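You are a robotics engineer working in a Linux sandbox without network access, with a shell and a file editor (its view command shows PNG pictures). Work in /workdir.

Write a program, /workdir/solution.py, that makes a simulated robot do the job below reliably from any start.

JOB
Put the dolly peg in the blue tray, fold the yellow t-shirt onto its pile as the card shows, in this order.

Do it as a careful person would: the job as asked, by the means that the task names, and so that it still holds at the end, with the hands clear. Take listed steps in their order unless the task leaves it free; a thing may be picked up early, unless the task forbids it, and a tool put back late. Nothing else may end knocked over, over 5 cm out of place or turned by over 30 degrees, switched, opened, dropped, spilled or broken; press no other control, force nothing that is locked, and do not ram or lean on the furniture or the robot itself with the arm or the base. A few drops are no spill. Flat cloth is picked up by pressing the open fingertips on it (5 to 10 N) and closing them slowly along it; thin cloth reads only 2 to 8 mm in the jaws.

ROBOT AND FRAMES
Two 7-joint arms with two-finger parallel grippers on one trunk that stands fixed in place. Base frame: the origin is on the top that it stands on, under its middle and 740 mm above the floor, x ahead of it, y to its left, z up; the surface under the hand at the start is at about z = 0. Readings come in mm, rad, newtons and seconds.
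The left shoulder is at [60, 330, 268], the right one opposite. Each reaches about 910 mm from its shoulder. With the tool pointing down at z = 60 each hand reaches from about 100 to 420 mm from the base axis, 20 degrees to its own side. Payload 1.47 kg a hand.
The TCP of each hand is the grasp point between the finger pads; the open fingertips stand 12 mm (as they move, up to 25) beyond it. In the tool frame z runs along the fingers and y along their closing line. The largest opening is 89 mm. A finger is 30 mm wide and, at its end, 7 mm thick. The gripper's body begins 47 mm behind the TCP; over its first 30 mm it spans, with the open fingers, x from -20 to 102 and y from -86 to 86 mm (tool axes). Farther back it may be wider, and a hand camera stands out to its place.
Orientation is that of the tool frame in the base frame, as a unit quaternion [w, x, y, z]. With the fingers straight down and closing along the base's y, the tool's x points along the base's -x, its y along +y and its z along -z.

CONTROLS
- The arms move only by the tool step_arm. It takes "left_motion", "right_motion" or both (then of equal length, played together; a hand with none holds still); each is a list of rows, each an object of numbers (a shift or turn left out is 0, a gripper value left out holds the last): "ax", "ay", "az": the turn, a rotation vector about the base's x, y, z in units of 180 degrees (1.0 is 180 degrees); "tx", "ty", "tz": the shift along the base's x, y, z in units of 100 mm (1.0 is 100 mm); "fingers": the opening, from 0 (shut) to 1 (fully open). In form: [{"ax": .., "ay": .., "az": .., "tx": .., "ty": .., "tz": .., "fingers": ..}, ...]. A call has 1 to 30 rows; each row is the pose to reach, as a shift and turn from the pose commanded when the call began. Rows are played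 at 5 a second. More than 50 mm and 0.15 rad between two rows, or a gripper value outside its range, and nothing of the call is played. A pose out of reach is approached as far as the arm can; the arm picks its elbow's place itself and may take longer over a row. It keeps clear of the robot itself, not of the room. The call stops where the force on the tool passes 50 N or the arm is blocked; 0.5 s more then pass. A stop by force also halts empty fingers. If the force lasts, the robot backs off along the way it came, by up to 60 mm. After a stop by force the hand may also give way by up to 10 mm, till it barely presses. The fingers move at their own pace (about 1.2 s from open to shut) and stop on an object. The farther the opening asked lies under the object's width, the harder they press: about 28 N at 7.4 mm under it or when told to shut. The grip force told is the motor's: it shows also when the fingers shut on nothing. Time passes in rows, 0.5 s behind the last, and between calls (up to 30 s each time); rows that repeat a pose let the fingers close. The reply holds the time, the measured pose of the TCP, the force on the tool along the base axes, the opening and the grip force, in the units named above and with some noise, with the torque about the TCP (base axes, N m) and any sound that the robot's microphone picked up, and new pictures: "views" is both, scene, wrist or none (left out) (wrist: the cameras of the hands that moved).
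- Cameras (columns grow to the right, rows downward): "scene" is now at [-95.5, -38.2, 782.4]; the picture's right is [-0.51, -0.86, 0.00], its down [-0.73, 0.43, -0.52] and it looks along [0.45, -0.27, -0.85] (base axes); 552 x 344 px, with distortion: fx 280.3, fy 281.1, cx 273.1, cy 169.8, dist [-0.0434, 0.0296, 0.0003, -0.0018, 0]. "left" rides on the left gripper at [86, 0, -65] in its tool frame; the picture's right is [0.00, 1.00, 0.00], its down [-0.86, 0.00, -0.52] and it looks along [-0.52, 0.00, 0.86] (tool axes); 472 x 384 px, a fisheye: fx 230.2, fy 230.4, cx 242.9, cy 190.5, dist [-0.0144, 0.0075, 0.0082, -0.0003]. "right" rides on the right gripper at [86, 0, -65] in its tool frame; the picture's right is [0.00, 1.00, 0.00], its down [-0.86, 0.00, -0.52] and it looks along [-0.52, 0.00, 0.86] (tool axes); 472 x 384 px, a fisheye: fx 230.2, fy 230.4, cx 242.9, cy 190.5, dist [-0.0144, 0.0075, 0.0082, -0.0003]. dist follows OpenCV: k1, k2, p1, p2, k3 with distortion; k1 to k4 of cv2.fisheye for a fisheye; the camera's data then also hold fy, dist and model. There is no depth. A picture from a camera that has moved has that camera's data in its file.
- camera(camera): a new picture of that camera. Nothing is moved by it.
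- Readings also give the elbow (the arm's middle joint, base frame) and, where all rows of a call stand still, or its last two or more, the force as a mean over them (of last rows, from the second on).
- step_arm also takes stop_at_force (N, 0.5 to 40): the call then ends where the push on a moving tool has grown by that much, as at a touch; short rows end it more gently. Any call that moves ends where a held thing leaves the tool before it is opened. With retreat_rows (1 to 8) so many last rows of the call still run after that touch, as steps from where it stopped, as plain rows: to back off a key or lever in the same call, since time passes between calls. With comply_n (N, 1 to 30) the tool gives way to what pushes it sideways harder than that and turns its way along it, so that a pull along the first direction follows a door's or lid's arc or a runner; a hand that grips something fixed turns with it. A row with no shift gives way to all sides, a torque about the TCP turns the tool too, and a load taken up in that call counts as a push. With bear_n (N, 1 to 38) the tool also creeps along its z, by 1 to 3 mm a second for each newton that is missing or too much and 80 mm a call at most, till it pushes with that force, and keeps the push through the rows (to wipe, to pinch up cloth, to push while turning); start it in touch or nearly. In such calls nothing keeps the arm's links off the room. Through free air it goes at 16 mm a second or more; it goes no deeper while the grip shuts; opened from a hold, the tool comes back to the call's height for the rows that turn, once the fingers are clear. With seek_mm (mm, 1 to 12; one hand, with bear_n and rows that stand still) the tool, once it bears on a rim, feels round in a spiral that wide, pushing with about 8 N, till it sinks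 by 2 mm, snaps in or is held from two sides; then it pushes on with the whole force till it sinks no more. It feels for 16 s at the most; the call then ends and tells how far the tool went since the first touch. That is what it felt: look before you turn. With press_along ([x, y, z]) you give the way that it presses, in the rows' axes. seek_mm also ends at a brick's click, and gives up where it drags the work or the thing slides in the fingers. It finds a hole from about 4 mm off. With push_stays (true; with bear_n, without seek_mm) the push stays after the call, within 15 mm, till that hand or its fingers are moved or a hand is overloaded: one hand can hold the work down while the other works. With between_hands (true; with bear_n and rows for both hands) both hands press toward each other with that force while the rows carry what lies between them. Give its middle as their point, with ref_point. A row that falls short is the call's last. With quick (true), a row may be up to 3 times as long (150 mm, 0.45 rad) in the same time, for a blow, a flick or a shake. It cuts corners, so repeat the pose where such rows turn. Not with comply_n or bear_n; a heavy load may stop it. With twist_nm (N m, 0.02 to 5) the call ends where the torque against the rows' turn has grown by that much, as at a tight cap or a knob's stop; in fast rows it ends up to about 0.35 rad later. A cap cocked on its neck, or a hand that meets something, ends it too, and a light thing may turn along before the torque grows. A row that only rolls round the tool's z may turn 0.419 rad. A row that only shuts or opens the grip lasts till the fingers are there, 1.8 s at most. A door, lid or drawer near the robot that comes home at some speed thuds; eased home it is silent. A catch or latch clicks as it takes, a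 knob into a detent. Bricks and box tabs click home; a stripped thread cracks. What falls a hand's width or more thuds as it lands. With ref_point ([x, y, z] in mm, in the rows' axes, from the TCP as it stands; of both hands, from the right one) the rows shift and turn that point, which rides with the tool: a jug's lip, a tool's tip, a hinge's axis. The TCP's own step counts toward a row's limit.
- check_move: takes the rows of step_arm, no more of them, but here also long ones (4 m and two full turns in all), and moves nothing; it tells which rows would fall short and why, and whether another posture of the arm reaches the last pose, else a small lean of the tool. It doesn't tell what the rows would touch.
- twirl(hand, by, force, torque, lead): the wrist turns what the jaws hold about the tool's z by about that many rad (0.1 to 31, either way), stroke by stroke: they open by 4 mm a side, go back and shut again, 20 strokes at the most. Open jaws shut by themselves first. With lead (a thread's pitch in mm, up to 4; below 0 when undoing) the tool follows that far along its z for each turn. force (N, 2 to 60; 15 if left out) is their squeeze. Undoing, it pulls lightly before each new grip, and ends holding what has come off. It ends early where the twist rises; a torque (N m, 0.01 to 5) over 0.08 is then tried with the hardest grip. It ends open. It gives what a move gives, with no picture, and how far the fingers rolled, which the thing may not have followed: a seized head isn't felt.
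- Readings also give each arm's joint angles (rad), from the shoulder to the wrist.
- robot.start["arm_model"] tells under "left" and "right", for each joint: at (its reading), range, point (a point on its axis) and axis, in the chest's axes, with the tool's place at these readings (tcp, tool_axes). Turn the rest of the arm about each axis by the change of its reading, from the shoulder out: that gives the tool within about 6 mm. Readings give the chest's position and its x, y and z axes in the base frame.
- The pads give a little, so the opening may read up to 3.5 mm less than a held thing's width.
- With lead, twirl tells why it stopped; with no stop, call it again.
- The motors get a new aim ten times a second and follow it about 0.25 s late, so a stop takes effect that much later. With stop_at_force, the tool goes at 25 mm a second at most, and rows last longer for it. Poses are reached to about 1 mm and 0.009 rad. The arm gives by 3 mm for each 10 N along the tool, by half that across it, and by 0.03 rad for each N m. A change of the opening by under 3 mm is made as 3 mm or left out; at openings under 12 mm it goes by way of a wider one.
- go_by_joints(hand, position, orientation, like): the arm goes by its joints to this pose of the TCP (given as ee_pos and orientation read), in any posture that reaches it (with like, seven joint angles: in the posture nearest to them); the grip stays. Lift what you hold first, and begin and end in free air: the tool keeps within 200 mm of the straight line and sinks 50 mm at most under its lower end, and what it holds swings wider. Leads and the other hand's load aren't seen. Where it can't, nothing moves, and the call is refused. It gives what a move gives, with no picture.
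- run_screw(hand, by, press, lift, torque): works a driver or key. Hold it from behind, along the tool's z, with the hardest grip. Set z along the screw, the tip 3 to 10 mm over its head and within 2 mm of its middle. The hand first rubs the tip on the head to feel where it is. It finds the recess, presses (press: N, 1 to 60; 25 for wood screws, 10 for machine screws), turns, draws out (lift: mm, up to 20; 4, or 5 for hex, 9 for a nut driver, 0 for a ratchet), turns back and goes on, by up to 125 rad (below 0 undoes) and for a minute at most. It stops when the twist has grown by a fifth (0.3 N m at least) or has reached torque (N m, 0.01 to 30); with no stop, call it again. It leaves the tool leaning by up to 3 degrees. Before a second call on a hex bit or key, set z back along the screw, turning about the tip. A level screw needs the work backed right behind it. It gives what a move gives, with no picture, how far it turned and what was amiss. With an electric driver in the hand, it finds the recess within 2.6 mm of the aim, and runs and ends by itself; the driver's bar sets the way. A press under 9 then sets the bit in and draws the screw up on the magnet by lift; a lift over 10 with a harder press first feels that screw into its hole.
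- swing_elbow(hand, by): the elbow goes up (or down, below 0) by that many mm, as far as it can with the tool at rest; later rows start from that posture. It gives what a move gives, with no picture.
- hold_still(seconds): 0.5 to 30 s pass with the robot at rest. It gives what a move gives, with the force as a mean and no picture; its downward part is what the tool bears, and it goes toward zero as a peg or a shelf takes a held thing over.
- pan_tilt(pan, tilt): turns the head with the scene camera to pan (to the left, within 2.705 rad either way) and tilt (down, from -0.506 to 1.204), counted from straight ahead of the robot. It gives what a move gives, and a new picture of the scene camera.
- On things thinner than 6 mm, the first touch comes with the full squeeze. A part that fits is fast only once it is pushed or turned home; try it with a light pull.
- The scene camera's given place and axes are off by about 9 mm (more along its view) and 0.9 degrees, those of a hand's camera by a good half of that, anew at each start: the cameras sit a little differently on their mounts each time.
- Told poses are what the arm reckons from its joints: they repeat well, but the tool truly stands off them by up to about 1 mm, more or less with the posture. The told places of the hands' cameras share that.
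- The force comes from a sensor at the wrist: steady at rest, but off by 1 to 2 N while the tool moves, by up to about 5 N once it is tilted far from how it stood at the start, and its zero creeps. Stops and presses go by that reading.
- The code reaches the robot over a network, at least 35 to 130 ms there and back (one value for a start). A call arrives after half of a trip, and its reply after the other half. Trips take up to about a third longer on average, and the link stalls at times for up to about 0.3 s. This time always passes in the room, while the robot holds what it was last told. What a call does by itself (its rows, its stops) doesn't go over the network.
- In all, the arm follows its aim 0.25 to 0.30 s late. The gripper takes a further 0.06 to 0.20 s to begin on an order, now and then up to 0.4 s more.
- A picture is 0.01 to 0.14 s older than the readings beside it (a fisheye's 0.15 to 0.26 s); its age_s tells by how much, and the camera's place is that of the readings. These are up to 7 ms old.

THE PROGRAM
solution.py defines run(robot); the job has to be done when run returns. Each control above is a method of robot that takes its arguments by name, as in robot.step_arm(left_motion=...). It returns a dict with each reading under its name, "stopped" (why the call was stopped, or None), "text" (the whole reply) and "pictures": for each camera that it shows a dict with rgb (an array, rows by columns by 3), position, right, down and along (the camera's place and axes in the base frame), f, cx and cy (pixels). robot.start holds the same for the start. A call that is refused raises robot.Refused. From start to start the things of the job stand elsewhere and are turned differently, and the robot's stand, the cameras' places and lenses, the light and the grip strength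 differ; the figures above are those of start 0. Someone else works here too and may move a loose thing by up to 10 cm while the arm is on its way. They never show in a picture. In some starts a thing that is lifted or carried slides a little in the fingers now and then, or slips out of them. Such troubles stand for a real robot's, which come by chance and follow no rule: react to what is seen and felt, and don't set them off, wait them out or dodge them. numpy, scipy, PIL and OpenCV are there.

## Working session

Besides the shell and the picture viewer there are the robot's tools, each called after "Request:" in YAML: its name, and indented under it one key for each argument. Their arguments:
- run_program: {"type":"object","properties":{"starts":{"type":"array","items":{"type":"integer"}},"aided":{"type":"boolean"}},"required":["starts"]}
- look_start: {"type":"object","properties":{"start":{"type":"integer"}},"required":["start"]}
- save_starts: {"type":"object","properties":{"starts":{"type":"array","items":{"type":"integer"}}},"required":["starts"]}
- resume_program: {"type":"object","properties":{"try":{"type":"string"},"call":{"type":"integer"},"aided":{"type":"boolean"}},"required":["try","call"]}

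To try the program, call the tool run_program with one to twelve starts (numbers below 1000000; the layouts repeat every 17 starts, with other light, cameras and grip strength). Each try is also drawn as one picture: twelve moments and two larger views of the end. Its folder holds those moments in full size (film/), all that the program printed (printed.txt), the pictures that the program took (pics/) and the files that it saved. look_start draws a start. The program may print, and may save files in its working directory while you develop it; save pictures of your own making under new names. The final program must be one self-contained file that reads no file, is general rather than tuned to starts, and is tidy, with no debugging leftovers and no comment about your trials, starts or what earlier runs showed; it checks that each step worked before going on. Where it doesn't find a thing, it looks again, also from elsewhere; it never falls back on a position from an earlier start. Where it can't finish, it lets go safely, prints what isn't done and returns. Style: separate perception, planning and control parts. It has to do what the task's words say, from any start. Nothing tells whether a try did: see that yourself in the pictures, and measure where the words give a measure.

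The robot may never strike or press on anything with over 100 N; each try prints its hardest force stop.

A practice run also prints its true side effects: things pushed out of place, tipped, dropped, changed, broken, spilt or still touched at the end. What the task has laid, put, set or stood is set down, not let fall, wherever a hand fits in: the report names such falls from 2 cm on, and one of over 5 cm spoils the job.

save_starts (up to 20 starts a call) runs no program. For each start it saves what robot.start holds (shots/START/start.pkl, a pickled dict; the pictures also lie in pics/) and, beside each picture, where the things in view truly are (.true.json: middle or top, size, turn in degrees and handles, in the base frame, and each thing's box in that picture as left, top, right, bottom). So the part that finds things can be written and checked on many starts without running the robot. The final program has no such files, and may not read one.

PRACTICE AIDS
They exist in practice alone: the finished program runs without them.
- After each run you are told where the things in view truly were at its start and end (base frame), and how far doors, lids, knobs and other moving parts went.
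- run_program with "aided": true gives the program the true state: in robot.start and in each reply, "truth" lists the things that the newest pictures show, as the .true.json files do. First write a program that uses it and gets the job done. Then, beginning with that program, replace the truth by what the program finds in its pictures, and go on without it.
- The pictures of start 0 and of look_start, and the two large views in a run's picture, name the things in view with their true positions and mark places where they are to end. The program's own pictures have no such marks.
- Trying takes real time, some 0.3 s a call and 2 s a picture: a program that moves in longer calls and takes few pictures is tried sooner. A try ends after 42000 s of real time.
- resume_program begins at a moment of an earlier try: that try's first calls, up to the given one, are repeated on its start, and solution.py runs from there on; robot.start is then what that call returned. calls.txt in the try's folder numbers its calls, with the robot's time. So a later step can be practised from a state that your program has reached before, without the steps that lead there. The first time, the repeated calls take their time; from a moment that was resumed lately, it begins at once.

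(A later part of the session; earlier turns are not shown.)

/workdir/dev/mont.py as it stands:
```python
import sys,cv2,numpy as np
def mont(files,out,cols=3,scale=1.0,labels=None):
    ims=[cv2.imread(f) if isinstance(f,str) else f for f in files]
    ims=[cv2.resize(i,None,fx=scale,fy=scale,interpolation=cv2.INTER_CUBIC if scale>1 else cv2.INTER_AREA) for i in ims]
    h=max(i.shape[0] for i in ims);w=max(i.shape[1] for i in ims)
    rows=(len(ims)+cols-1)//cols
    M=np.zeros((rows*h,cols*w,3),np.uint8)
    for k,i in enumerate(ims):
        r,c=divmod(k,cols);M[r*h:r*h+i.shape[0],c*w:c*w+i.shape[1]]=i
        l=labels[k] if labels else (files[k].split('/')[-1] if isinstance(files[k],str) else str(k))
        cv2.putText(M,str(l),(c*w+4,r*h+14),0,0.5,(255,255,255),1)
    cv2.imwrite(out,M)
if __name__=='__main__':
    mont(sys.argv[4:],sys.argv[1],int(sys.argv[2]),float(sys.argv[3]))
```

View /workdir/dev/m1.png

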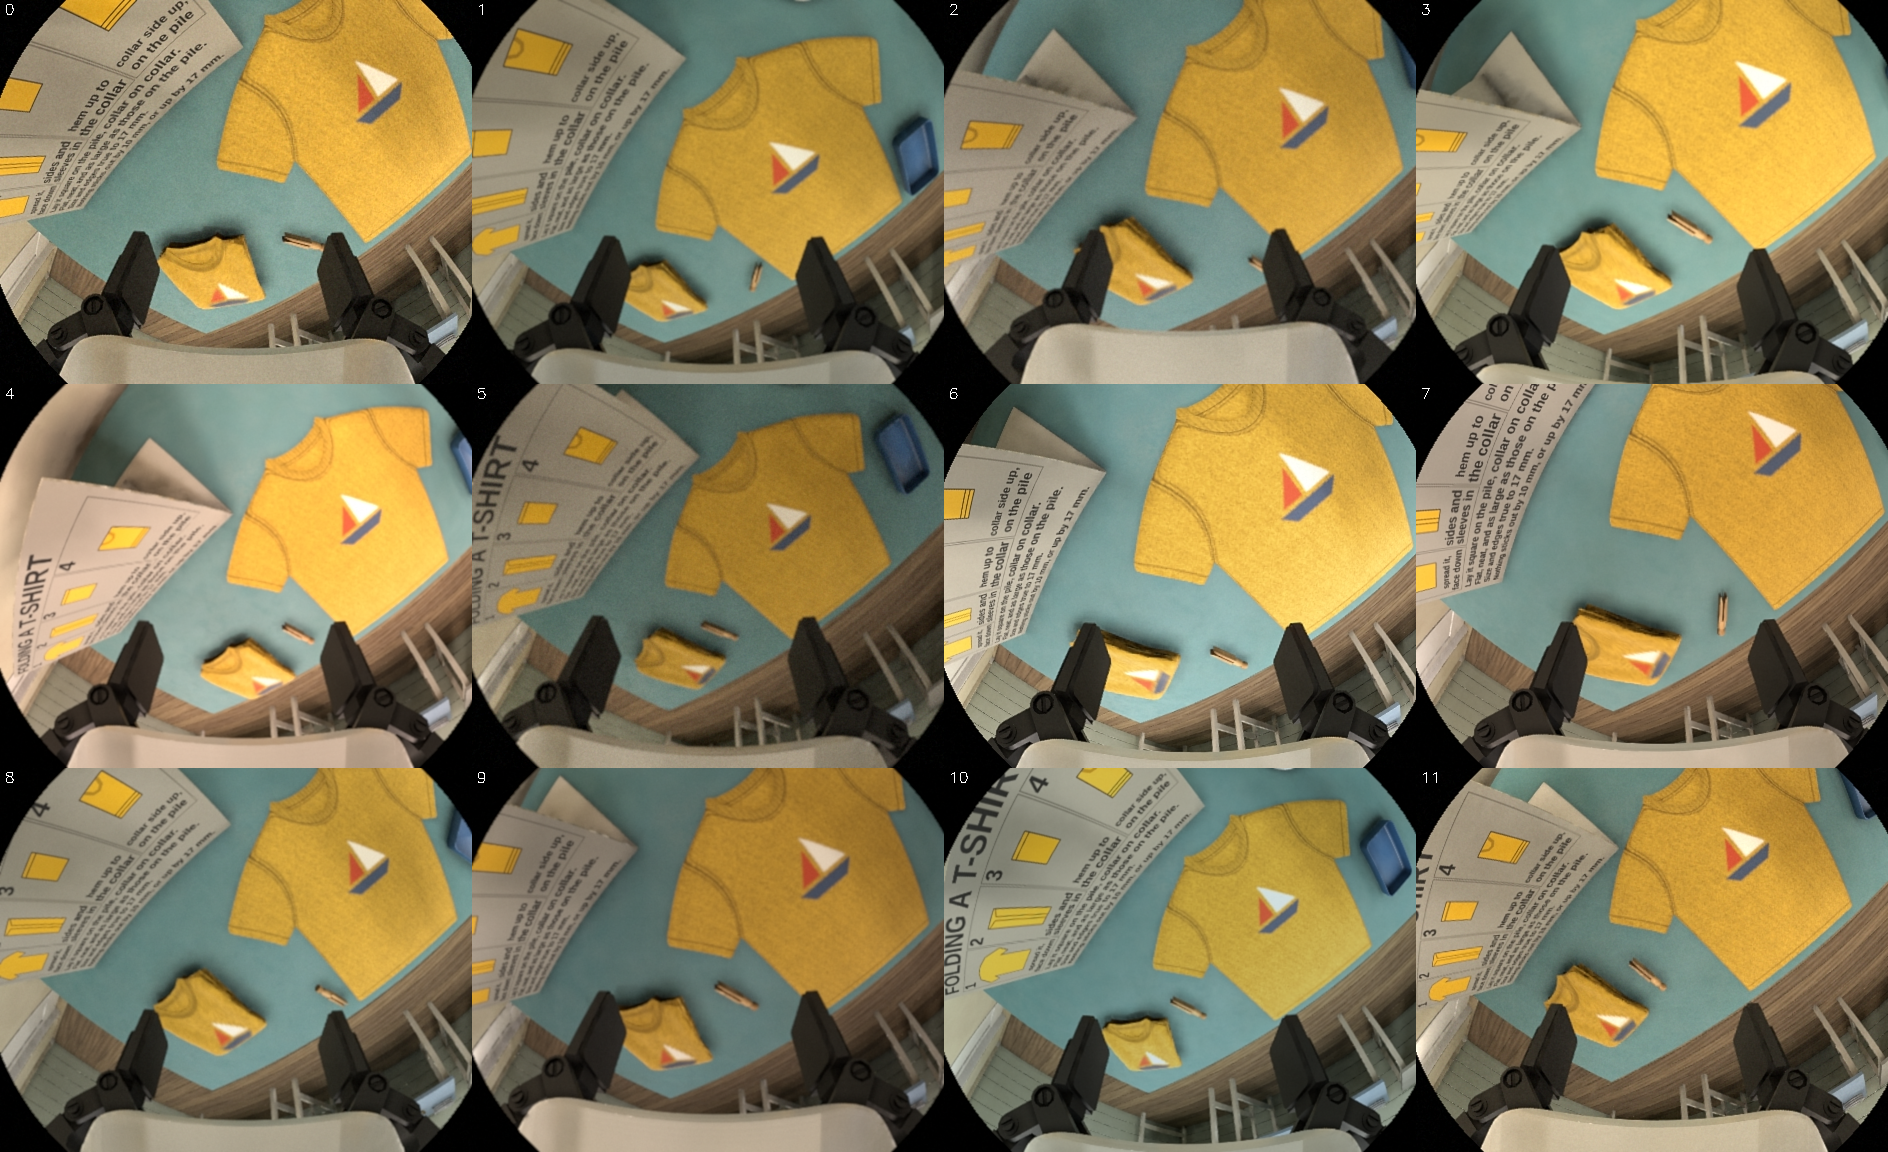

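```bash
cd /workdir; cat > dev/base.py <<'E'
import math, time, pickle
import numpy as np, cv2
from scipy.spatial.transform import Rotation as Rot, Slerp

def quat_rot(q):
    return Rot.from_quat([q[1], q[2], q[3], q[0]])

def down(yaw, tilt=0.0, toward=0.0):
    """Tool pointing down, its -x toward yaw; then leaned so the fingers point toward `toward`."""
    r = Rot.from_euler('z', yaw, degrees=True) * Rot.from_euler('y', 180, degrees=True)
    t = math.radians(toward)
    return Rot.from_rotvec(math.radians(tilt) * np.array([math.sin(t), -math.cos(t), 0])) * r

class Ctl:
    def __init__(s, robot):
        s.robot = robot
        s.r = robot.start
        s.pos, s.rot, s.grip = {}, {}, {}
        for h in ('left', 'right'):
            s.sync(h)
            s.grip[h] = None
        s.n = 0
    def sync(s, h):
        s.pos[h] = np.array(s.r[h + '_ee_pos'], float)
        s.rot[h] = quat_rot(s.r[h + '_orientation'])
    def play(s, paths, views=None, **kw):
        """paths: hand -> list of (pos, rot, fingers) rows"""
        n = len(next(iter(paths.values())))
        for i in range(0, n, 30):
            a = {}
            for h, p in paths.items():
                rows = []
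                for pos, rot, g in p[i:i + 30]:
                    d = (np.asarray(pos) - s.pos[h]) / 100
                    v = (rot * s.rot[h].inv()).as_rotvec() / math.pi
                    row = dict(tx=float(d[0]), ty=float(d[1]), tz=float(d[2]), ax=float(v[0]), ay=float(v[1]), az=float(v[2]))
                    if g is not None: row['fingers'] = float(g)
                    rows.append(row)
                a[h + '_motion'] = rows
            if views and i + 30 >= n: a['views'] = views
            s.r = s.robot.step_arm(**a, **kw)
            for h, p in paths.items():
                pos, rot, g = p[i:i + 30][-1]
                s.pos[h], s.rot[h] = np.array(pos, float), rot
                err = np.linalg.norm(np.array(s.r[h + '_ee_pos']) - pos)
                if s.r['stopped'] or 'bear_n' in kw or err > 8:
                    if not kw: print('  !!', h, 'err %.1f' % err, s.r['stopped'])
                    s.sync(h)
            if s.r['stopped']: break
        return s.r
    def lines(s, way, step=40, turn=0.13):
        """way: hand -> list of (pos, rot, fingers) waypoints, same count per hand"""
        cur = {h: (s.pos[h], s.rot[h]) for h in way}
        out = {h: [] for h in way}
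        for k in range(len(next(iter(way.values())))):
            n = 1; tg = {}
            for h in way:
                w = way[h][k]
                p = cur[h][0] if w[0] is None else np.array(w[0], float)
                r = cur[h][1] if len(w) < 2 or w[1] is None else w[1]
                g = w[2] if len(w) > 2 else None
                tg[h] = (p, r, g)
                n = max(n, math.ceil(np.linalg.norm(p - cur[h][0]) / step), math.ceil((r * cur[h][1].inv()).magnitude() / turn))
            for h in way:
                p, r, g = tg[h]
                v = (r * cur[h][1].inv()).as_rotvec()
                for i in range(1, n + 1):
                    out[h].append((cur[h][0] + (p - cur[h][0]) * i / n, Rot.from_rotvec(v * i / n) * cur[h][1], g))
                cur[h] = (p, r)
        return out
    def go(s, left=None, right=None, step=40, turn=0.13, **kw):
        way = {h: (w if isinstance(w, list) else [w]) for h, w in (('left', left), ('right', right)) if w is not None}
        return s.play(s.lines(way, step, turn), **kw)
    def snap(s, cam, name=None):
        r = s.robot.camera(camera=cam)
        p = r['pictures'][cam]
        if name:
            pickle.dump(dict(p, truth=r.get('truth')), open(name + '.pkl', 'wb'))
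        return p
    def show(s, tag=''):
        r = s.r
        print(tag, 't=%.1f' % r['time'], 'stop:', r['stopped'])
        for h in ('left', 'right'):
            print('   ', h, r[h + '_ee_pos'], 'F', r[h + '_force'], 'w', r[h + '_width'], 'gf', r[h + '_gripper_force'], 'q', r[h + '_joint angles'])
E
cat > dev/mk.sh <<'E'
#!/bin/bash
cd /workdir/dev; cat "$@" > ../solution.py
E
chmod +x dev/mk.sh
cat > dev/e1.py <<'E'
def run(robot):
    c = Ctl(robot)
    c.go(right=((520, -520, 330), down(0)))
    c.show()
    c.go(right=((560, -470, 280), down(-100)))
    c.show()
    c.go(right=((540, -540, 230), down(-140, 35, -140)))
    c.show(); robot.hold_still(seconds=0.5)
    print(c.r['text'])
    c.snap('right', 'card1')
    c.go(right=((480, -590, 150), down(-140, 25, -140)))
    c.show(); robot.hold_still(seconds=0.5)
    c.snap('right', 'card2')
    c.go(right=((560, -470, 280), down(-45)))
    c.go(right=((720, -540, 230), down(-45)))
    c.show(); robot.hold_still(seconds=0.5)
    c.snap('right', 'pile1')
    c.go(left=((400, 100, 330), down(-45)), right=((400, -240, 330), down(0, 25, 180)))
    c.show(); robot.hold_still(seconds=0.5)
    c.snap('right', 'shirt1')
    c.snap('scene', 'sc1')
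E
dev/mk.sh base.py e1.py
```

```text
(no output)
```

Request:
run_program:
  starts: [0]
  aided: true

```text
start 0: the program ran to its end; ended at 20 s after 16 calls; force stops 0; side effects: none; picture: runs/003_start0/film.png
truly, at the start (base frame, mm): dolly peg middle [642.0, -356.0, 8.0], turned -111.0 degrees; dolly tray top [206.0, 18.0, 4.0], turned 109.0 degrees; yellow t-shirt middle [377.0, -259.0, 2.0], its own corners (two of the hem, then the upper outer ends) [[659.0, -213.0, 2.0], [424.0, 22.0, 2.0], [118.0, -162.0, 3.0], [475.0, -519.0, 3.0]], the middle of its top edge [234.0, -402.0, 2.0], 100% lying open; folding card middle [363.0, -704.0, 133.0], turned 128.0 degrees; blue tray middle [206.0, 18.0, 15.0], turned 109.0 degrees; folded yellow t-shirt middle [725.0, -537.0, 31.0], turned 108.0 degrees; folded yellow t-shirt middle [733.0, -542.0, 10.0], turned 106.0 degrees
truly, at the end (base frame, mm): dolly peg middle [642.0, -356.0, 8.0], turned -111.0 degrees; dolly tray top [206.0, 18.0, 4.0], turned 109.0 degrees; yellow t-shirt middle [377.0, -259.0, 2.0], its own corners (two of the hem, then the upper outer ends) [[659.0, -213.0, 2.0], [424.0, 22.0, 2.0], [118.0, -162.0, 3.0], [475.0, -519.0, 3.0]], the middle of its top edge [234.0, -402.0, 2.0], 100% lying open; blue tray middle [206.0, 18.0, 15.0], turned 109.0 degrees
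0, 0.1] w 88.8 gf 0.1 q [0.777, 0.311, 0.021, 1.529, -0.007, 1.3, -2.342]
    right [520.1, -519.5, 329.7] F [-0.4, 0.1, -0.3] w 88.8 gf 0.1 q [-1.255, 0.096, 0.913, 1.677, -0.08, 1.401, 2.808]
  !! right err 32.0 None
 t=6.5 stop: None
    left [456.6, -74.6, 267.5] F [-0.2, -0.1, 0.1] w 88.8 gf 0.1 q [0.777, 0.311, 0.021, 1.529, -0.007, 1.3, -2.342]
    right [542.3, -489.8, 297.8] F [0.0, 0.2, 0.0] w 88.8 gf 0.0 q [0.506, 1.531, -2.293, 1.595, 1.489, 2.292, 3.056]
  !! right err 84.0 None
 t=8.2 stop: None
    left [456.7, -74.5, 267.5] F [-0.1, -0.2, 0.2] w 88.8 gf 0.1 q [0.777, 0.311, 0.021, 1.529, -0.007, 1.3, -2.342]
    right [542.7, -488.8, 296.5] F [0.1, 0.0, 0.1] w 88.8 gf 0.1 q [0.471, 1.574, -2.34, 1.597, 1.541, 2.34, 3.063]
time: 8.2
left_ee_pos: [456.7, -74.5, 267.5]
left_orientation: [0.0, 0.0, 1.0, 0.0]
left_force: [-0.1, -0.2, 0.2]
left_wrist_torque: [0.03, 0.0, 0.0]
left_width: 88.8
left_gripper_force: 0.1
left_joint angles: [0.777, 0.311, 0.021, 1.529, -0.007, 1.3, -2.342]
left_elbow: [158.8, 230.9, 531.1]
right_ee_pos: [542.7, -488.8, 296.5]
right_orientation: [-0.001, 0.505, 0.863, -0.002]
right_force: [0.1, 0.0, 0.1]
right_wrist_torque: [0.0, 0.02, 0.0]
right_width: 88.8
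right_gripper_force: 0.1
right_joint angles: [0.471, 1.574, -2.34, 1.597, 1.541, 2.34, 3.063]
right_elbow: [338.3, -230.1, 303.9]
right hand out of reach, approached as far as the arm can: row 1 (row 1: joint 7 at its end (1 is at the shoulder); short by 6.0 mm and 0.122 rad)
right joints allow a turn about the tool's z of: [0.0, -6.109]
chest position: [0.0, -0.1, 268.1]
chest axes: [[1.0, 0.0, 0.0], [0.0, 1.0, 0.0], [0.0, 0.0, 1.0]]
head pan, tilt: [-0.534, 1.021]
  !! right err 189.0 None
 t=10.2 stop: None
    left [456.7, -74.5, 267.5] F [-0.1, -0.2, 0.2] w 88.8 gf 0.0 q [0.777, 0.311, 0.021, 1.529, -0.007, 1.3, -2.342]
    right [542.7, -488.7, 296.7] F [0.0, 0.1, -0.2] w 88.8 gf 0.1 q [0.471, 1.573, -2.339, 1.595, 1.539, 2.34, 3.056]
  !! right err 84.1 None
 t=13.8 stop: None
    left [456.7, -74.4, 267.5] F [-0.1, -0.1, 0.2] w 88.8 gf 0.1 q [0.777, 0.311, 0.021, 1.529, -0.007, 1.3, -2.342]
    right [645.9, -507.3, 252.6] F [0.3, 0.2, 0.0] w 88.8 gf 0.0 q [0.375, 1.405, -2.032, 1.199, 1.569, 2.061, 3.061]
 t=18.5 stop: None
    left [400.4, 99.3, 329.7] F [-0.4, 0.2, 0.2] w 88.8 gf 0.1 q [1.658, -0.4, -0.874, 1.983, -0.305, 1.429, -3.058]
    right [399.5, -240.6, 330.4] F [-0.1, -0.5, -0.9] w 88.8 gf 0.1 q [1.129, 1.442, -2.285, 1.637, 0.873, 2.571, 2.149]
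```

```bash
cd /workdir; ls -R runs/003_start0; cat runs/003_start0/calls.txt
```

```text
runs/003_start0:
calls.txt
card1.pkl
card2.pkl
film
film.png
pics
pile1.pkl
printed.txt
sc1.pkl
shirt1.pkl
solution.py

runs/003_start0/film:
00_0s.png
01_0s.png
02_7s.png
03_7s.png
04_13s.png
05_13s.png
06_19s.png
07_19s.png
08_20s.png
09_20s.png
10_20s.png
11_20s.png

runs/003_start0/pics:
000_left.json
000_left.png
000_right.json
000_right.png
000_scene.json
000_scene.png
006_right.json
006_right.png
009_right.json
009_right.png
014_right.json
014_right.png
018_right.json
018_right.png
019_scene.json
019_scene.png
1 1.6 s step_arm
2 6.5 s step_arm
3 8.2 s step_arm
4 9.2 s hold_still
5 9.3 s camera
6 10.2 s step_arm
7 11.2 s hold_still
8 11.3 s camera
9 12.5 s step_arm
10 13.8 s step_arm
11 14.9 s hold_still
12 14.9 s camera
13 18.5 s step_arm
14 19.6 s hold_still
15 19.7 s camera
16 19.8 s camera
```

View /workdir/runs/003_start0/film.png

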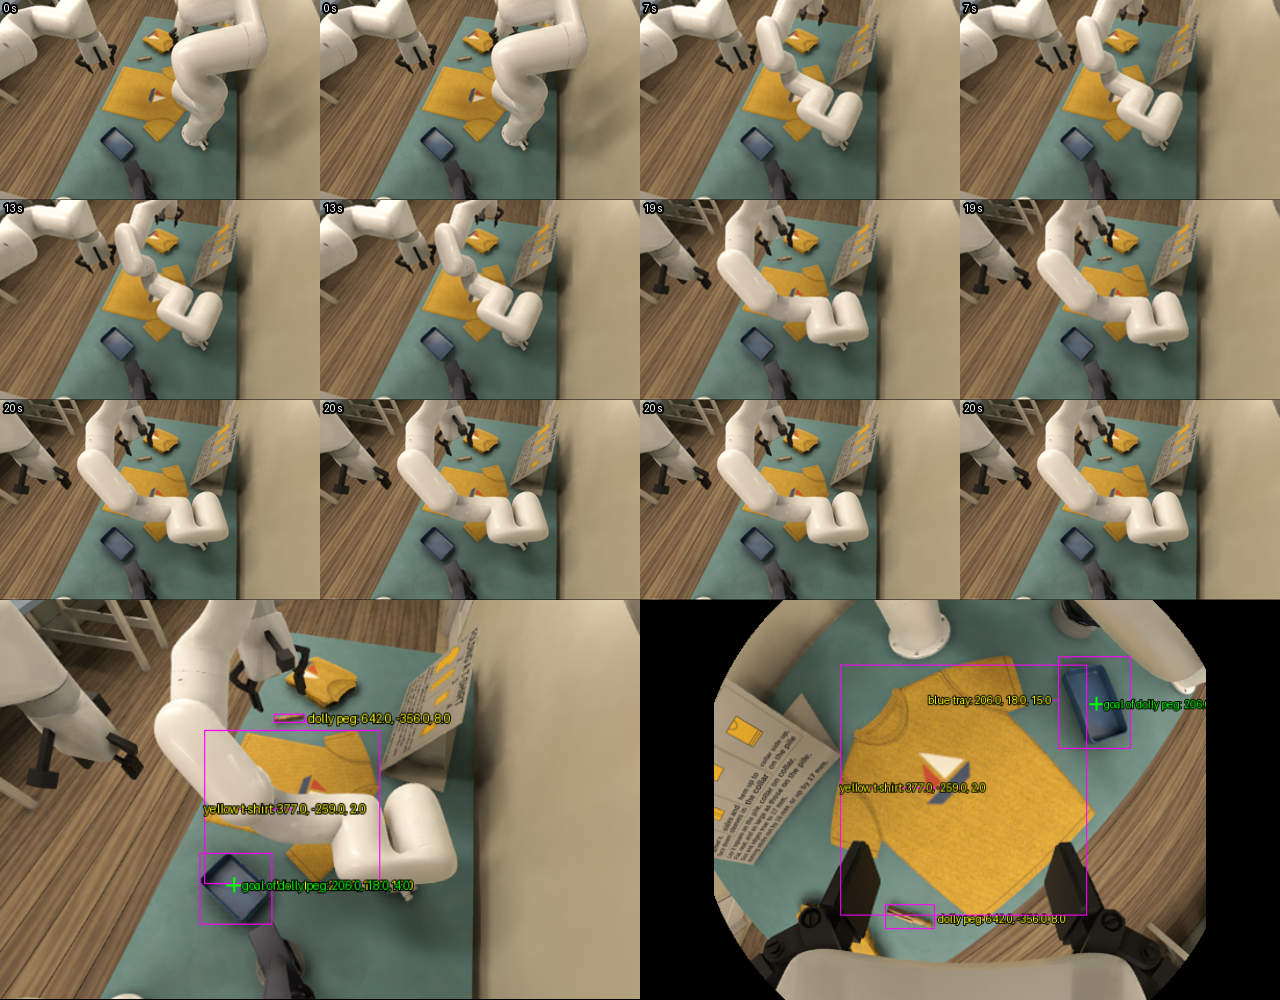

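```bash
cd /workdir; cat > dev/kin.py <<'E'
class Arm:
    """Forward and inverse kinematics from the arm model of the start reading."""
    def __init__(s, start, hand):
        m = start['arm_model'][hand]
        s.at = np.array(m['at']); s.range = np.array(m['range'])
        s.point = np.array(m['point']) + np.array(start['chest position'])
        s.axis = np.array(m['axis']); s.axis /= np.linalg.norm(s.axis, axis=1)[:, None]
        s.tcp = np.array(m['tcp']) + np.array(start['chest position'])
        s.R0 = Rot.from_matrix(np.array(m['tool_axes']).T).as_matrix()
        s.K = [np.array([[0, -a[2], a[1]], [a[2], 0, -a[0]], [-a[1], a[0], 0]]) for a in s.axis]
    def fk(s, q):
        R = np.eye(3); t = np.zeros(3); P = []; A = []
        for i in range(7):
            P.append(R @ s.point[i] + t); A.append(R @ s.axis[i])
            d = q[i] - s.at[i]; K = s.K[i]
            Ri = np.eye(3) + math.sin(d) * K + (1 - math.cos(d)) * K @ K
            t = t + R @ (s.point[i] - Ri @ s.point[i]); R = R @ Ri
        return R @ s.tcp + t, R @ s.R0, np.array(P), np.array(A)
    def ik(s, pos, rot, q0, rest=None, it=60):
        q = np.array(q0, float); Rg = rot.as_matrix()
        for k in range(it):
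            p, R, P, A = s.fk(q)
            e = np.r_[(pos - p) / 300, Rot.from_matrix(Rg @ R.T).as_rotvec()]
            J = np.vstack([np.cross(A, p - P).T / 300, A.T])
            Ji = J.T @ np.linalg.inv(J @ J.T + 1e-4 * np.eye(6))
            dq = Ji @ e
            if rest is not None and k < it - 10:
                dq += 0.3 * (np.eye(7) - Ji @ J) @ rest(q)
            elif np.abs(e).max() < 1e-4: break
            dq *= min(1, 0.3 / max(np.abs(dq).max(), 1e-9))
            q = np.clip(q + dq, s.range[:, 0], s.range[:, 1])
        p, R, P, A = s.fk(q)
        return q, np.linalg.norm(pos - p), Rot.from_matrix(Rg @ R.T).magnitude()
def upright(q):
    g = np.zeros(7); g[2] = -q[2]; return g
E
cd dev; cat > t.py <<'E'
exec(open('base.py').read()); exec(open('kin.py').read())
np.set_printoptions(precision=2,suppress=True,linewidth=200)
d=pickle.load(open('../shots/0/start.pkl','rb'))
R=Arm(d,'right');L=Arm(d,'left')
print(R.fk([0.375, 1.405, -2.032, 1.199, 1.569, 2.061, 3.061])[0])
print(R.fk(np.zeros(7))); print(L.fk(np.zeros(7)))
# reach map, tool down at z=15 / z=300
for A,n,b in ((R,'R',np.array([60,-330])),(L,'L',np.array([60,330]))):
  for z in (12,150,300,450,550):
    for tilt in (0,20,45,70,90):
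      ok=[]
      for r in range(60,1000,10):
        q0=np.array([0,0.3,0,1.2,0,1.0,0.]) 
        yaw=180
        q0[0]=A.at[0]
        p,_,P,_=A.fk(q0); u=(p[:2]-b)/np.linalg.norm(p[:2]-b); a=np.degrees(np.arctan2(u[1],u[0]))
        q,e,er=A.ik(np.r_[b+u*r,z],down(a+180,tilt,a),q0,upright,it=40)
        if e<1 and er<0.01: ok.append(r)
      print(n,z,tilt,(min(ok),max(ok)) if ok else None)
  break
E
python3 t.py
```

```text
[ 646.11 -507.18  252.71]
(array([ -41.11, -330.04, 1150.57]), array([[-1., -0.,  0.],
       [ 0., -1., -0.],
       [ 0., -0.,  1.]]), array([[  60.  , -330.1 ,  268.1 ],
       [  60.  , -330.1 ,  268.1 ],
       [  60.03, -330.07,  561.16],
       [ 112.45, -330.06,  561.17],
       [  34.95, -330.06,  903.77],
       [  34.95, -330.06,  903.77],
       [ -41.05, -330.06, 1000.76]]), array([[ 0.,  0.,  1.],
       [-0.,  1.,  0.],
       [ 0., -0.,  1.],
       [ 0.,  1., -0.],
       [ 0.,  0.,  1.],
       [ 0.,  1.,  0.],
       [ 0., -0.,  1.]]))
(array([ -41.07,  329.92, 1150.45]), array([[-1., -0.,  0.],
       [ 0., -1., -0.],
       [ 0., -0.,  1.]]), array([[  60.  ,  329.9 ,  268.1 ],
       [  60.  ,  329.9 ,  268.1 ],
       [  59.98,  329.88,  561.15],
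       [ 112.5 ,  329.95,  561.12],
       [  34.99,  329.85,  903.6 ],
       [  34.99,  329.85,  903.6 ],
       [ -41.04,  329.92, 1000.65]]), array([[ 0.,  0., -1.],
       [-0.,  1.,  0.],
       [-0.,  0., -1.],
       [ 0.,  1.,  0.],
       [-0.,  0., -1.],
       [ 0.,  1.,  0.],
       [-0.,  0., -1.]]))
R 12 0 (210, 720)
R 12 20 (280, 800)
R 12 45 (280, 860)
R 12 70 (470, 860)
R 12 90 (600, 800)
R 150 0 (120, 710)
R 150 20 (260, 800)
R 150 45 (370, 870)
R 150 70 (370, 890)
R 150 90 (550, 860)
R 300 0 (60, 660)
R 300 20 (60, 760)
R 300 45 (210, 850)
R 300 70 (390, 900)
R 300 90 (380, 890)
R 450 0 (60, 560)
R 450 20 (60, 670)
R 450 45 (60, 800)
R 450 70 (190, 870)
R 450 90 (330, 880)
R 550 0 (60, 450)
R 550 20 (60, 580)
R 550 45 (60, 730)
R 550 70 (60, 830)
R 550 90 (170, 860)
```

```bash
cd /workdir; cat > dev/e1.py <<'E'
def jump(c, A, h, pos, rot, q0=None):
    q0 = np.array(c.r[h + '_joint angles']) if q0 is None else q0
    best = None
    for d in (0, 2.5, -2.5):
        qq = q0.copy(); qq[6] = np.clip(qq[6] + d, -3, 3)
        q, e, er = A.ik(np.array(pos, float), rot, qq, upright)
        sc = e + 100 * er + abs(q[2])
        if best is None or sc < best[0] - 0.01: best = (sc, q)
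    x = rot.as_quat()
    print('jump', h, best)
    c.r = c.robot.go_by_joints(hand=h, position=[float(v) for v in pos], orientation=[float(x[i]) for i in (3, 0, 1, 2)], like=[float(v) for v in best[1]])
    c.sync(h)
    c.show()
def run(robot):
    c = Ctl(robot)
    R = Arm(robot.start, 'right'); L = Arm(robot.start, 'left')
    c.go(left=((450, 150, 300), down(0)), right=((480, -420, 300), down(0)))
    jump(c, R, 'right', (560, -470, 280), down(120))
    jump(c, R, 'right', (540, -540, 230), down(220, 35, 220))
    print(c.r['text'])
    c.snap('right', 'card1')
    c.go(right=((480, -600, 130), down(220, 25, 220)))
    c.show(); robot.hold_still(seconds=0.5)
    c.snap('right', 'card2')
    c.go(right=((560, -470, 280), down(170)))
    c.go(right=((660, -520, 200), down(160, 10, -20)))
    c.show(); robot.hold_still(seconds=0.5)
    c.snap('right', 'pile1')
    c.go(right=((600, -500, 60), down(90, 0, -20)))
    c.go(right=((600, -600, 90), down(45, 20, 45)))
    c.show(); robot.hold_still(seconds=0.5)
    c.snap('right', 'pile2')
    c.go(right=((560, -470, 280), down(90)))
    c.go(right=((400, -240, 330), down(135, 25, -45)))
    c.show(); robot.hold_still(seconds=0.5)
    c.snap('right', 'shirt1')
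    c.snap('scene', 'sc1')
    c.go(right=((260, -380, 60), down(225, 0, -45)))
    c.show(); robot.hold_still(seconds=0.5)
    c.snap('right', 'shirt2')
E
dev/mk.sh base.py kin.py e1.py
```

```text
(no output)
```

Request:
run_program:
  starts: [0]
  aided: true

```text
start 0: the program ran to its end; ended at 31 s after 23 calls; force stops 0; side effects: none; picture: runs/004_start0/film.png
truly, at the start (base frame, mm): dolly peg middle [642.0, -356.0, 8.0], turned -111.0 degrees; dolly tray top [206.0, 18.0, 4.0], turned 109.0 degrees; yellow t-shirt middle [377.0, -259.0, 2.0], its own corners (two of the hem, then the upper outer ends) [[659.0, -213.0, 2.0], [424.0, 22.0, 2.0], [118.0, -162.0, 3.0], [475.0, -519.0, 3.0]], the middle of its top edge [234.0, -402.0, 2.0], 100% lying open; folding card middle [363.0, -704.0, 133.0], turned 128.0 degrees; blue tray middle [206.0, 18.0, 15.0], turned 109.0 degrees; folded yellow t-shirt middle [725.0, -537.0, 31.0], turned 108.0 degrees; folded yellow t-shirt middle [733.0, -542.0, 10.0], turned 106.0 degrees
truly, at the end (base frame, mm): dolly peg middle [642.0, -356.0, 8.0], turned -111.0 degrees; dolly tray top [206.0, 18.0, 4.0], turned 109.0 degrees; yellow t-shirt middle [377.0, -259.0, 2.0], its own corners (two of the hem, then the upper outer ends) [[659.0, -213.0, 2.0], [424.0, 22.0, 2.0], [118.0, -162.0, 3.0], [475.0, -519.0, 3.0]], the middle of its top edge [234.0, -402.0, 2.0], 100% lying open; blue tray middle [206.0, 18.0, 15.0], turned 109.0 degrees
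.1] w 88.8 gf 0.1 q [0.56, -0.168, -0.117, 2.014, -0.019, 1.293, -2.691]
    right [540.0, -540.6, 230.1] F [-1.5, -0.3, -1.8] w 88.8 gf 0.1 q [-0.197, 0.48, -0.002, 1.433, -0.463, 1.634, -0.829]
time: 8.3
left_ee_pos: [450.3, 149.4, 299.7]
left_orientation: [0.0, 0.0, 1.0, 0.0]
left_force: [-0.1, 0.0, -0.1]
left_wrist_torque: [-0.02, -0.02, 0.0]
left_width: 88.8
left_gripper_force: 0.1
left_joint angles: [0.56, -0.168, -0.117, 2.014, -0.019, 1.293, -2.691]
left_elbow: [65.0, 333.8, 566.0]
right_ee_pos: [540.0, -540.6, 230.1]
right_orientation: [0.102, 0.897, 0.325, -0.282]
right_force: [-1.5, -0.3, -1.8]
right_wrist_torque: [-0.06, -0.05, 0.06]
right_width: 88.8
right_gripper_force: 0.1
right_joint angles: [-0.197, 0.48, -0.002, 1.433, -0.463, 1.634, -0.829]
right_elbow: [238.0, -366.0, 504.1]
chest position: [0.0, -0.1, 268.1]
chest axes: [[1.0, 0.0001, 0.0], [-0.0001, 1.0, 0.0], [0.0, 0.0, 1.0]]
head pan, tilt: [-0.534, 1.021]
 t=9.8 stop: None
    left [450.2, 149.1, 299.6] F [-0.1, 0.1, -0.2] w 88.8 gf 0.0 q [0.56, -0.168, -0.117, 2.014, -0.019, 1.293, -2.691]
    right [480.3, -599.5, 130.8] F [-0.7, 0.3, -0.8] w 88.8 gf 0.0 q [-0.372, 0.349, -0.042, 1.89, -0.417, 1.138, -0.894]
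 t=14.6 stop: None
    left [450.2, 149.2, 299.7] F [-0.3, 0.1, -0.1] w 88.8 gf 0.0 q [0.56, -0.168, -0.117, 2.016, -0.019, 1.293, -2.691]
    right [660.0, -519.3, 200.8] F [0.3, 0.1, 0.6] w 88.8 gf 0.2 q [-0.271, 0.433, -0.038, 1.595, 0.007, 0.941, 0.042]
 t=20.4 stop: None
    left [450.2, 149.1, 299.7] F [-0.2, 0.1, 0.0] w 88.8 gf 0.0 q [0.56, -0.168, -0.117, 2.014, -0.019, 1.293, -2.691]
    right [600.7, -599.0, 89.6] F [1.0, 0.5, 0.8] w 88.8 gf 0.0 q [-0.372, 0.576, -0.23, 1.707, 0.621, 0.895, 1.389]
 t=26.0 stop: None
    left [450.3, 149.1, 299.6] F [-0.2, 0.1, 0.0] w 88.8 gf 0.2 q [0.56, -0.168, -0.117, 2.014, -0.019, 1.293, -2.691]
    right [399.0, -239.8, 329.8] F [-0.5, 0.5, -0.5] w 88.8 gf 0.1 q [0.236, -0.592, 0.216, 2.36, -0.304, 1.22, 1.295]
  !! right err 235.9 stopped in row 6 (right hand): the arm was blocked (forearm on something outside); the commanded pose is now the measured one
 t=29.7 stop: stopped in row 6 (right hand): the arm was blocked (forearm on something outside); the commanded pose is now the measured one
    left [450.3, 149.2, 299.7] F [-0.4, 0.0, 0.0] w 88.8 gf 0.1 q [0.56, -0.168, -0.117, 2.014, -0.019, 1.293, -2.691]
    right [359.3, -279.8, 249.1] F [-0.4, 0.3, -0.3] w 88.8 gf 0.0 q [0.258, -0.792, 0.065, 2.702, -0.236, 1.04, 0.719]
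```

```bash
cd /workdir/runs/004_start0; ls pics; python3 -c "
import pickle,cv2,sys
sys.path.insert(0,'../../dev')
from mont import *
ims=[pickle.load(open(n+'.pkl','rb'))['rgb'][:,:,::-1].copy() for n in ['card1','card2','pile1','pile2','shirt1','sc1']]
mont([cv2.rotate(i,cv2.ROTATE_180) for i in ims[:2]],'../../dev/m1.png',2,2.0)
mont(ims[2:],'../../dev/m2.png',2,1.6)
"
```

```text
000_left.json
000_left.png
000_right.json
000_right.png
000_scene.json
000_scene.png
005_right.json
005_right.png
009_right.json
009_right.png
013_right.json
013_right.png
018_right.json
018_right.png
023_right.json
023_right.png
024_scene.json
024_scene.png
027_right.json
027_right.png
```

View /workdir/dev/m1.png

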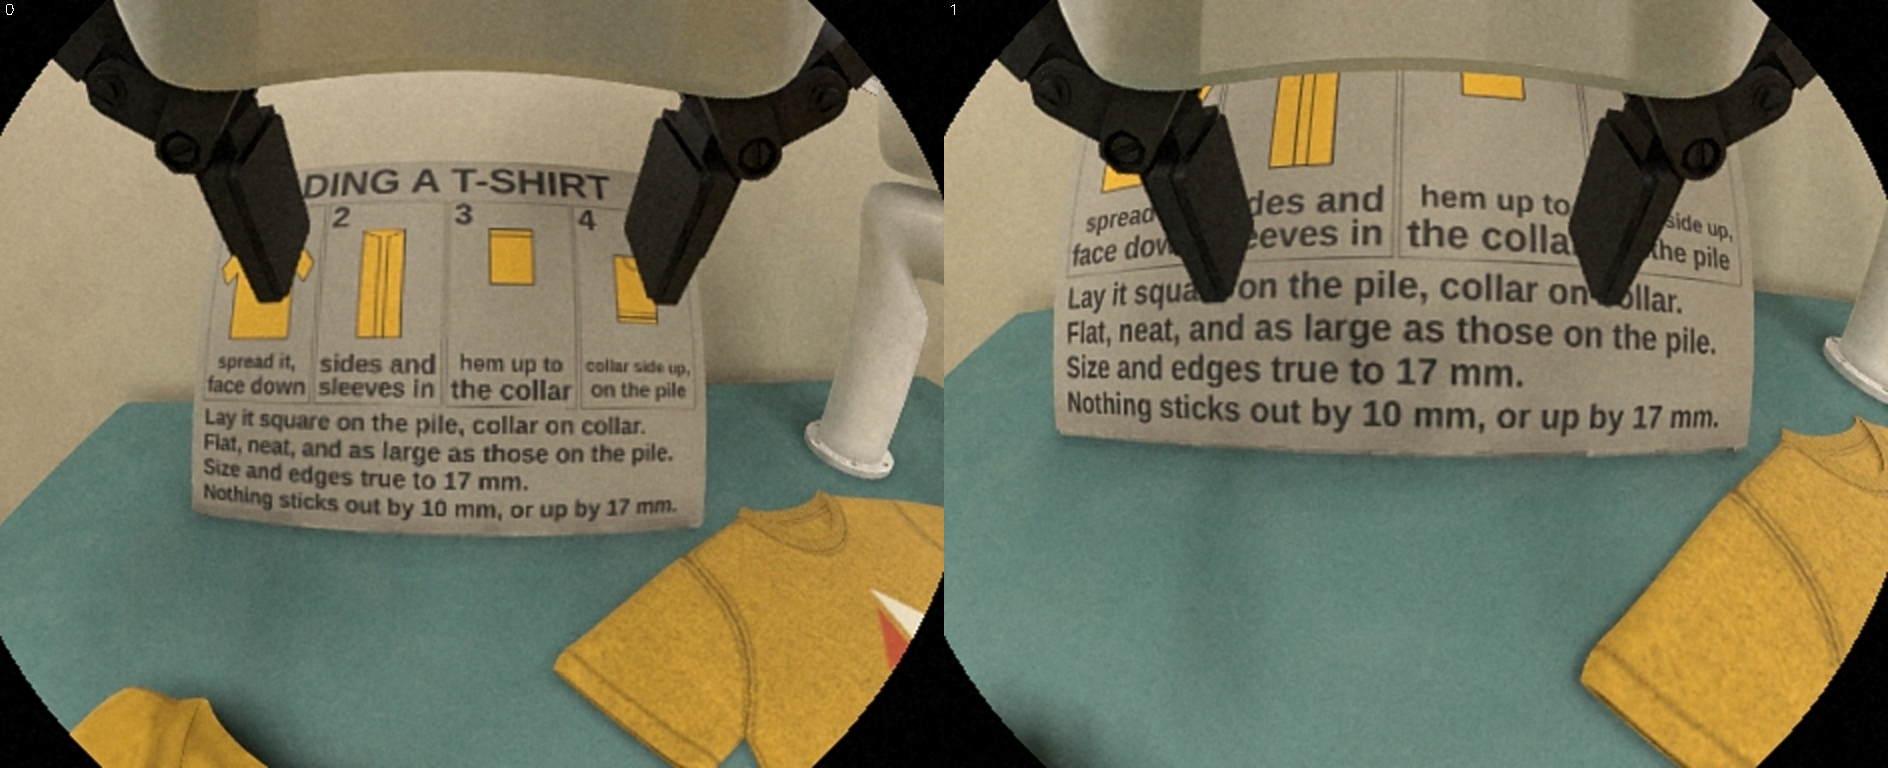

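View /workdir/dev/m2.png

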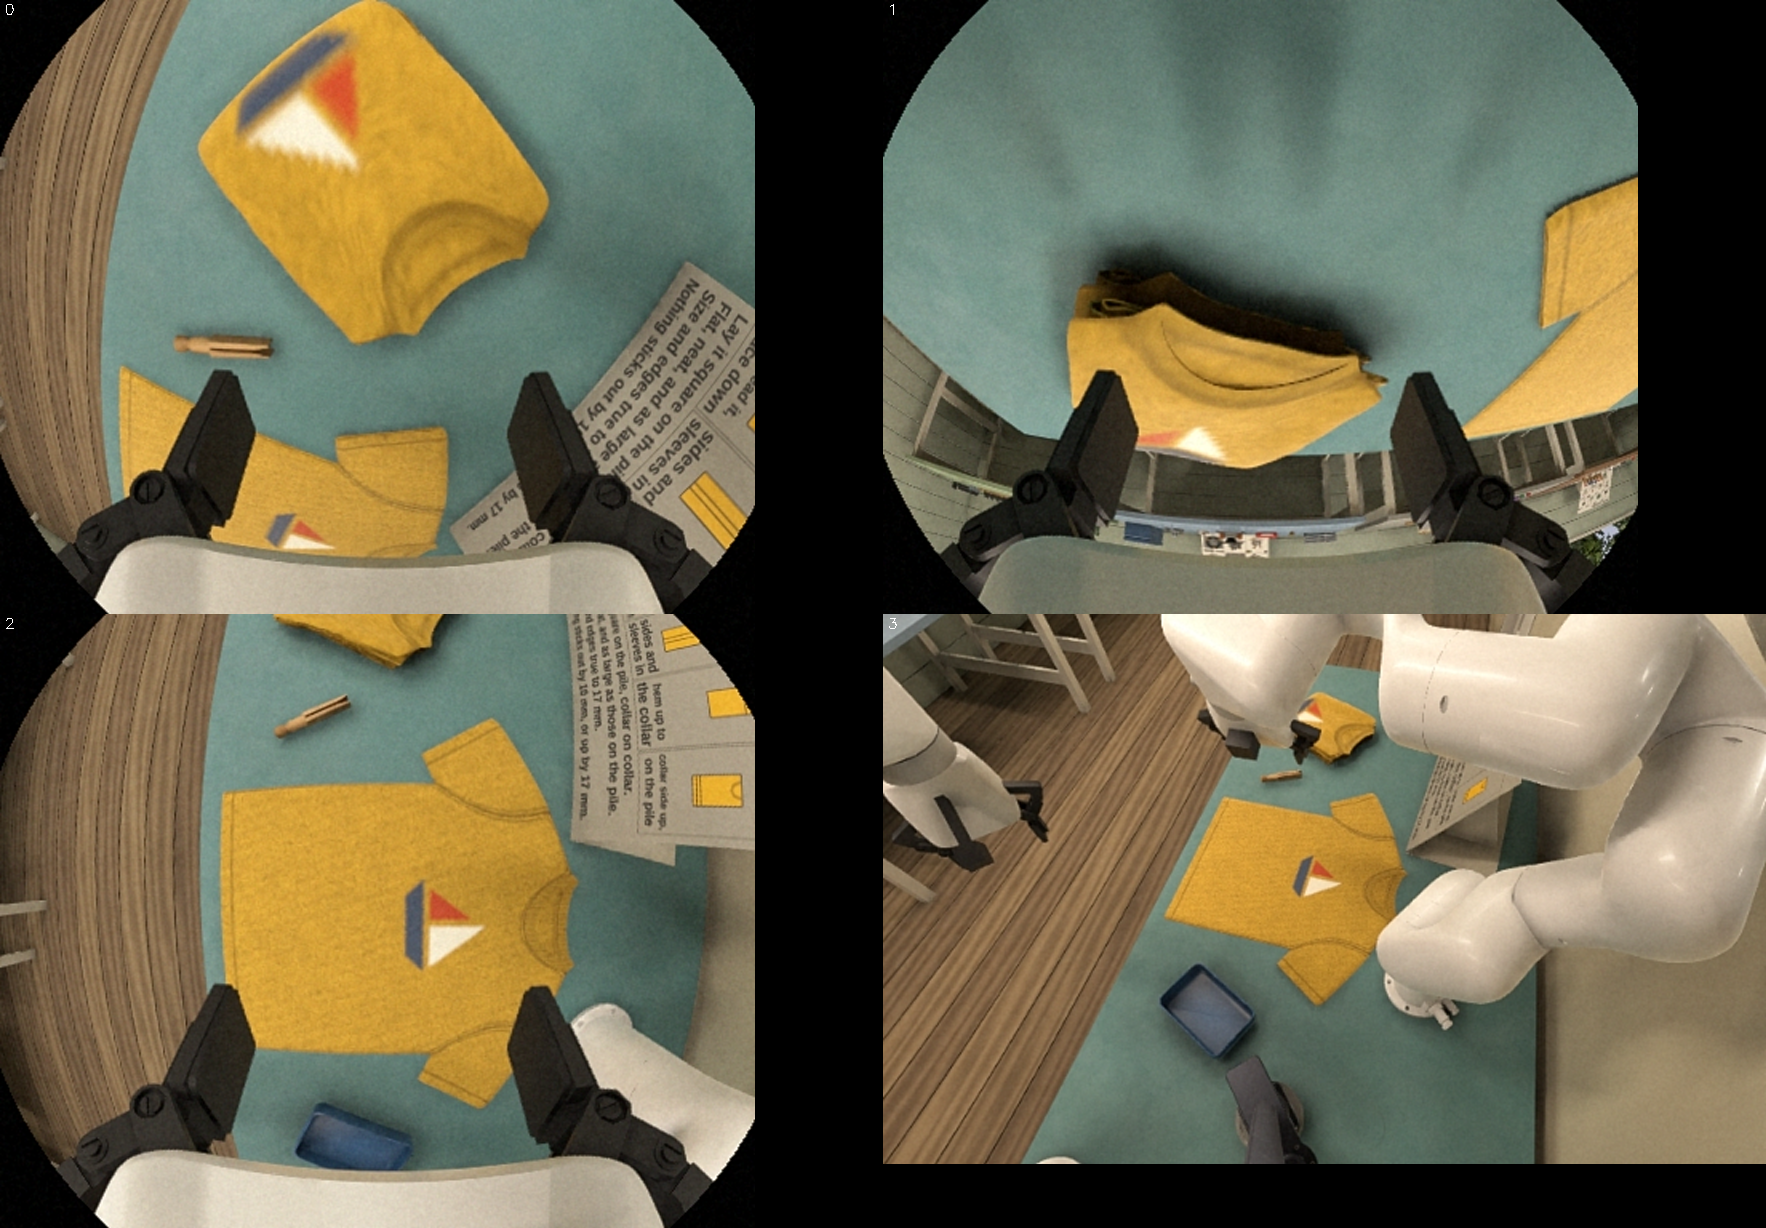

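```bash
cd /workdir/dev; cat > cam.py <<'E'
def project(cam, pts):
    """Base-frame points -> pixel coordinates and a flag for 'in the picture'."""
    d = np.asarray(pts, float) - np.asarray(cam['position'])
    x, y, z = d @ np.asarray(cam['right']), d @ np.asarray(cam['down']), d @ np.asarray(cam['along'])
    k = cam['dist']
    if cam['model'] == 'fisheye':
        r = np.hypot(x, y) + 1e-9
        t = np.arctan2(r, z); t2 = t * t
        s = t * (1 + t2 * (k[0] + t2 * (k[1] + t2 * (k[2] + t2 * k[3])))) / r
        a, b, ok = x * s, y * s, t < 1.03
    else:
        zz = np.maximum(z, 1e-3); x, y = x / zz, y / zz
        r2 = x * x + y * y
        s = 1 + r2 * (k[0] + r2 * (k[1] + r2 * k[4]))
        a = x * s + 2 * k[2] * x * y + k[3] * (r2 + 2 * x * x)
        b = y * s + k[2] * (r2 + 2 * y * y) + 2 * k[3] * x * y
        ok = (z > 0) & (r2 < 3)
    u, v = cam['f'] * a + cam['cx'], cam['fy'] * b + cam['cy']
    h, w = cam['rgb'].shape[:2]
    return np.stack([u, v], -1), ok & (u >= 0) & (u <= w - 1) & (v >= 0) & (v <= h - 1)
E
cat > viz.py <<'E'
import glob,json,os,sys
exec(open('/workdir/dev/base.py').read()); exec(open('/workdir/dev/kin.py').read()); exec(open('/workdir/dev/cam.py').read())
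from mont import mont
np.set_printoptions(precision=2,suppress=True,linewidth=200)
S=math.sqrt(.5)
def xy(u,v): return np.array([(u+v)*S,(u-v)*S])
def uv(p): p=np.asarray(p); return np.array([(p[...,0]+p[...,1])*S,(p[...,0]-p[...,1])*S]).T
def load(f):
    if f.endswith('.pkl'): return pickle.load(open(f,'rb'))
    c=json.load(open(f[:-4]+'.json')); c['rgb']=cv2.imread(f)[:,:,::-1].copy(); return c
def ortho(cam,z=3,U=(-400,420),V=(50,1150),res=1.0,grid=True):
    # image: columns = v, rows = -u
    vs=np.arange(V[0],V[1],res); us=np.arange(U[1],U[0],-res)
    vv,uu=np.meshgrid(vs,us)
    P=np.stack([(uu+vv)*S,(uu-vv)*S,np.full_like(uu,z)],-1)
    px,ok=project(cam,P)
    im=cv2.remap(cam['rgb'][:,:,::-1].copy(),px[...,0].astype('f4'),px[...,1].astype('f4'),cv2.INTER_CUBIC); im[~ok]=0
    if grid:
        o=im.copy()
        for v in range(-500,1500,50):
            x=int(round((v-V[0])/res)); cv2.line(o,(x,0),(x,o.shape[0]),(255,255,255) if v%100==0 else (160,160,160),1)
        for u in range(-500,1500,50):
            y=int(round((U[1]-u)/res)); cv2.line(o,(0,y),(o.shape[1],y),(255,255,255) if u%100==0 else (160,160,160),1)
        im=cv2.addWeighted(im,.75,o,.25,0)
        for v in range(-500,1500,100): cv2.putText(im,str(v),(int((v-V[0])/res)+2,im.shape[0]-4),0,.4,(255,255,255),1)
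        for u in range(-500,1500,100): cv2.putText(im,str(u),(2,int((U[1]-u)/res)-2),0,.4,(255,255,255),1)
    return im
E
python3 -c "
from viz import *
cv2.imwrite('m1.png',ortho(load('../runs/004_start0/shirt1.pkl'),res=0.8))
cv2.imwrite('m2.png',ortho(load('../runs/004_start0/pile1.pkl'),z=40,res=0.5,U=(-50,350),V=(700,1100)))
print(load('../runs/004_start0/shirt1.pkl')['truth'])
"
```

```text
[{'name': 'dolly peg', 'centre': [642.0, -356.0, 8.0], 'size': [100.0, 16.0, 16.0], 'yaw': -111.0, 'tilt': 0, 'foot_top_z': [0.0, 16.0]}, {'name': 'dolly tray', 'top': [206.0, 18.0, 4.0], 'size': [94.0, 144.0], 'yaw': 109.0}, {'name': 'yellow t-shirt', 'centre': [377.0, -259.0, 2.0], 'corners': [[424.0, 22.0, 2.0], [118.0, -162.0, 3.0], [475.0, -519.0, 3.0], [659.0, -213.0, 2.0]], 'top_z': 8.0, 'own_corners': [[659.0, -213.0, 2.0], [424.0, 22.0, 2.0], [118.0, -162.0, 3.0], [475.0, -519.0, 3.0]], 'lies_open': 1.0, 'neck': [234.0, -402.0, 2.0]}, {'name': 'blue tray', 'centre': [206.0, 18.0, 15.0], 'size': [100.0, 150.0, 30.0], 'yaw': 109.0, 'tilt': 0, 'foot_top_z': [0.0, 30.0]}]
```

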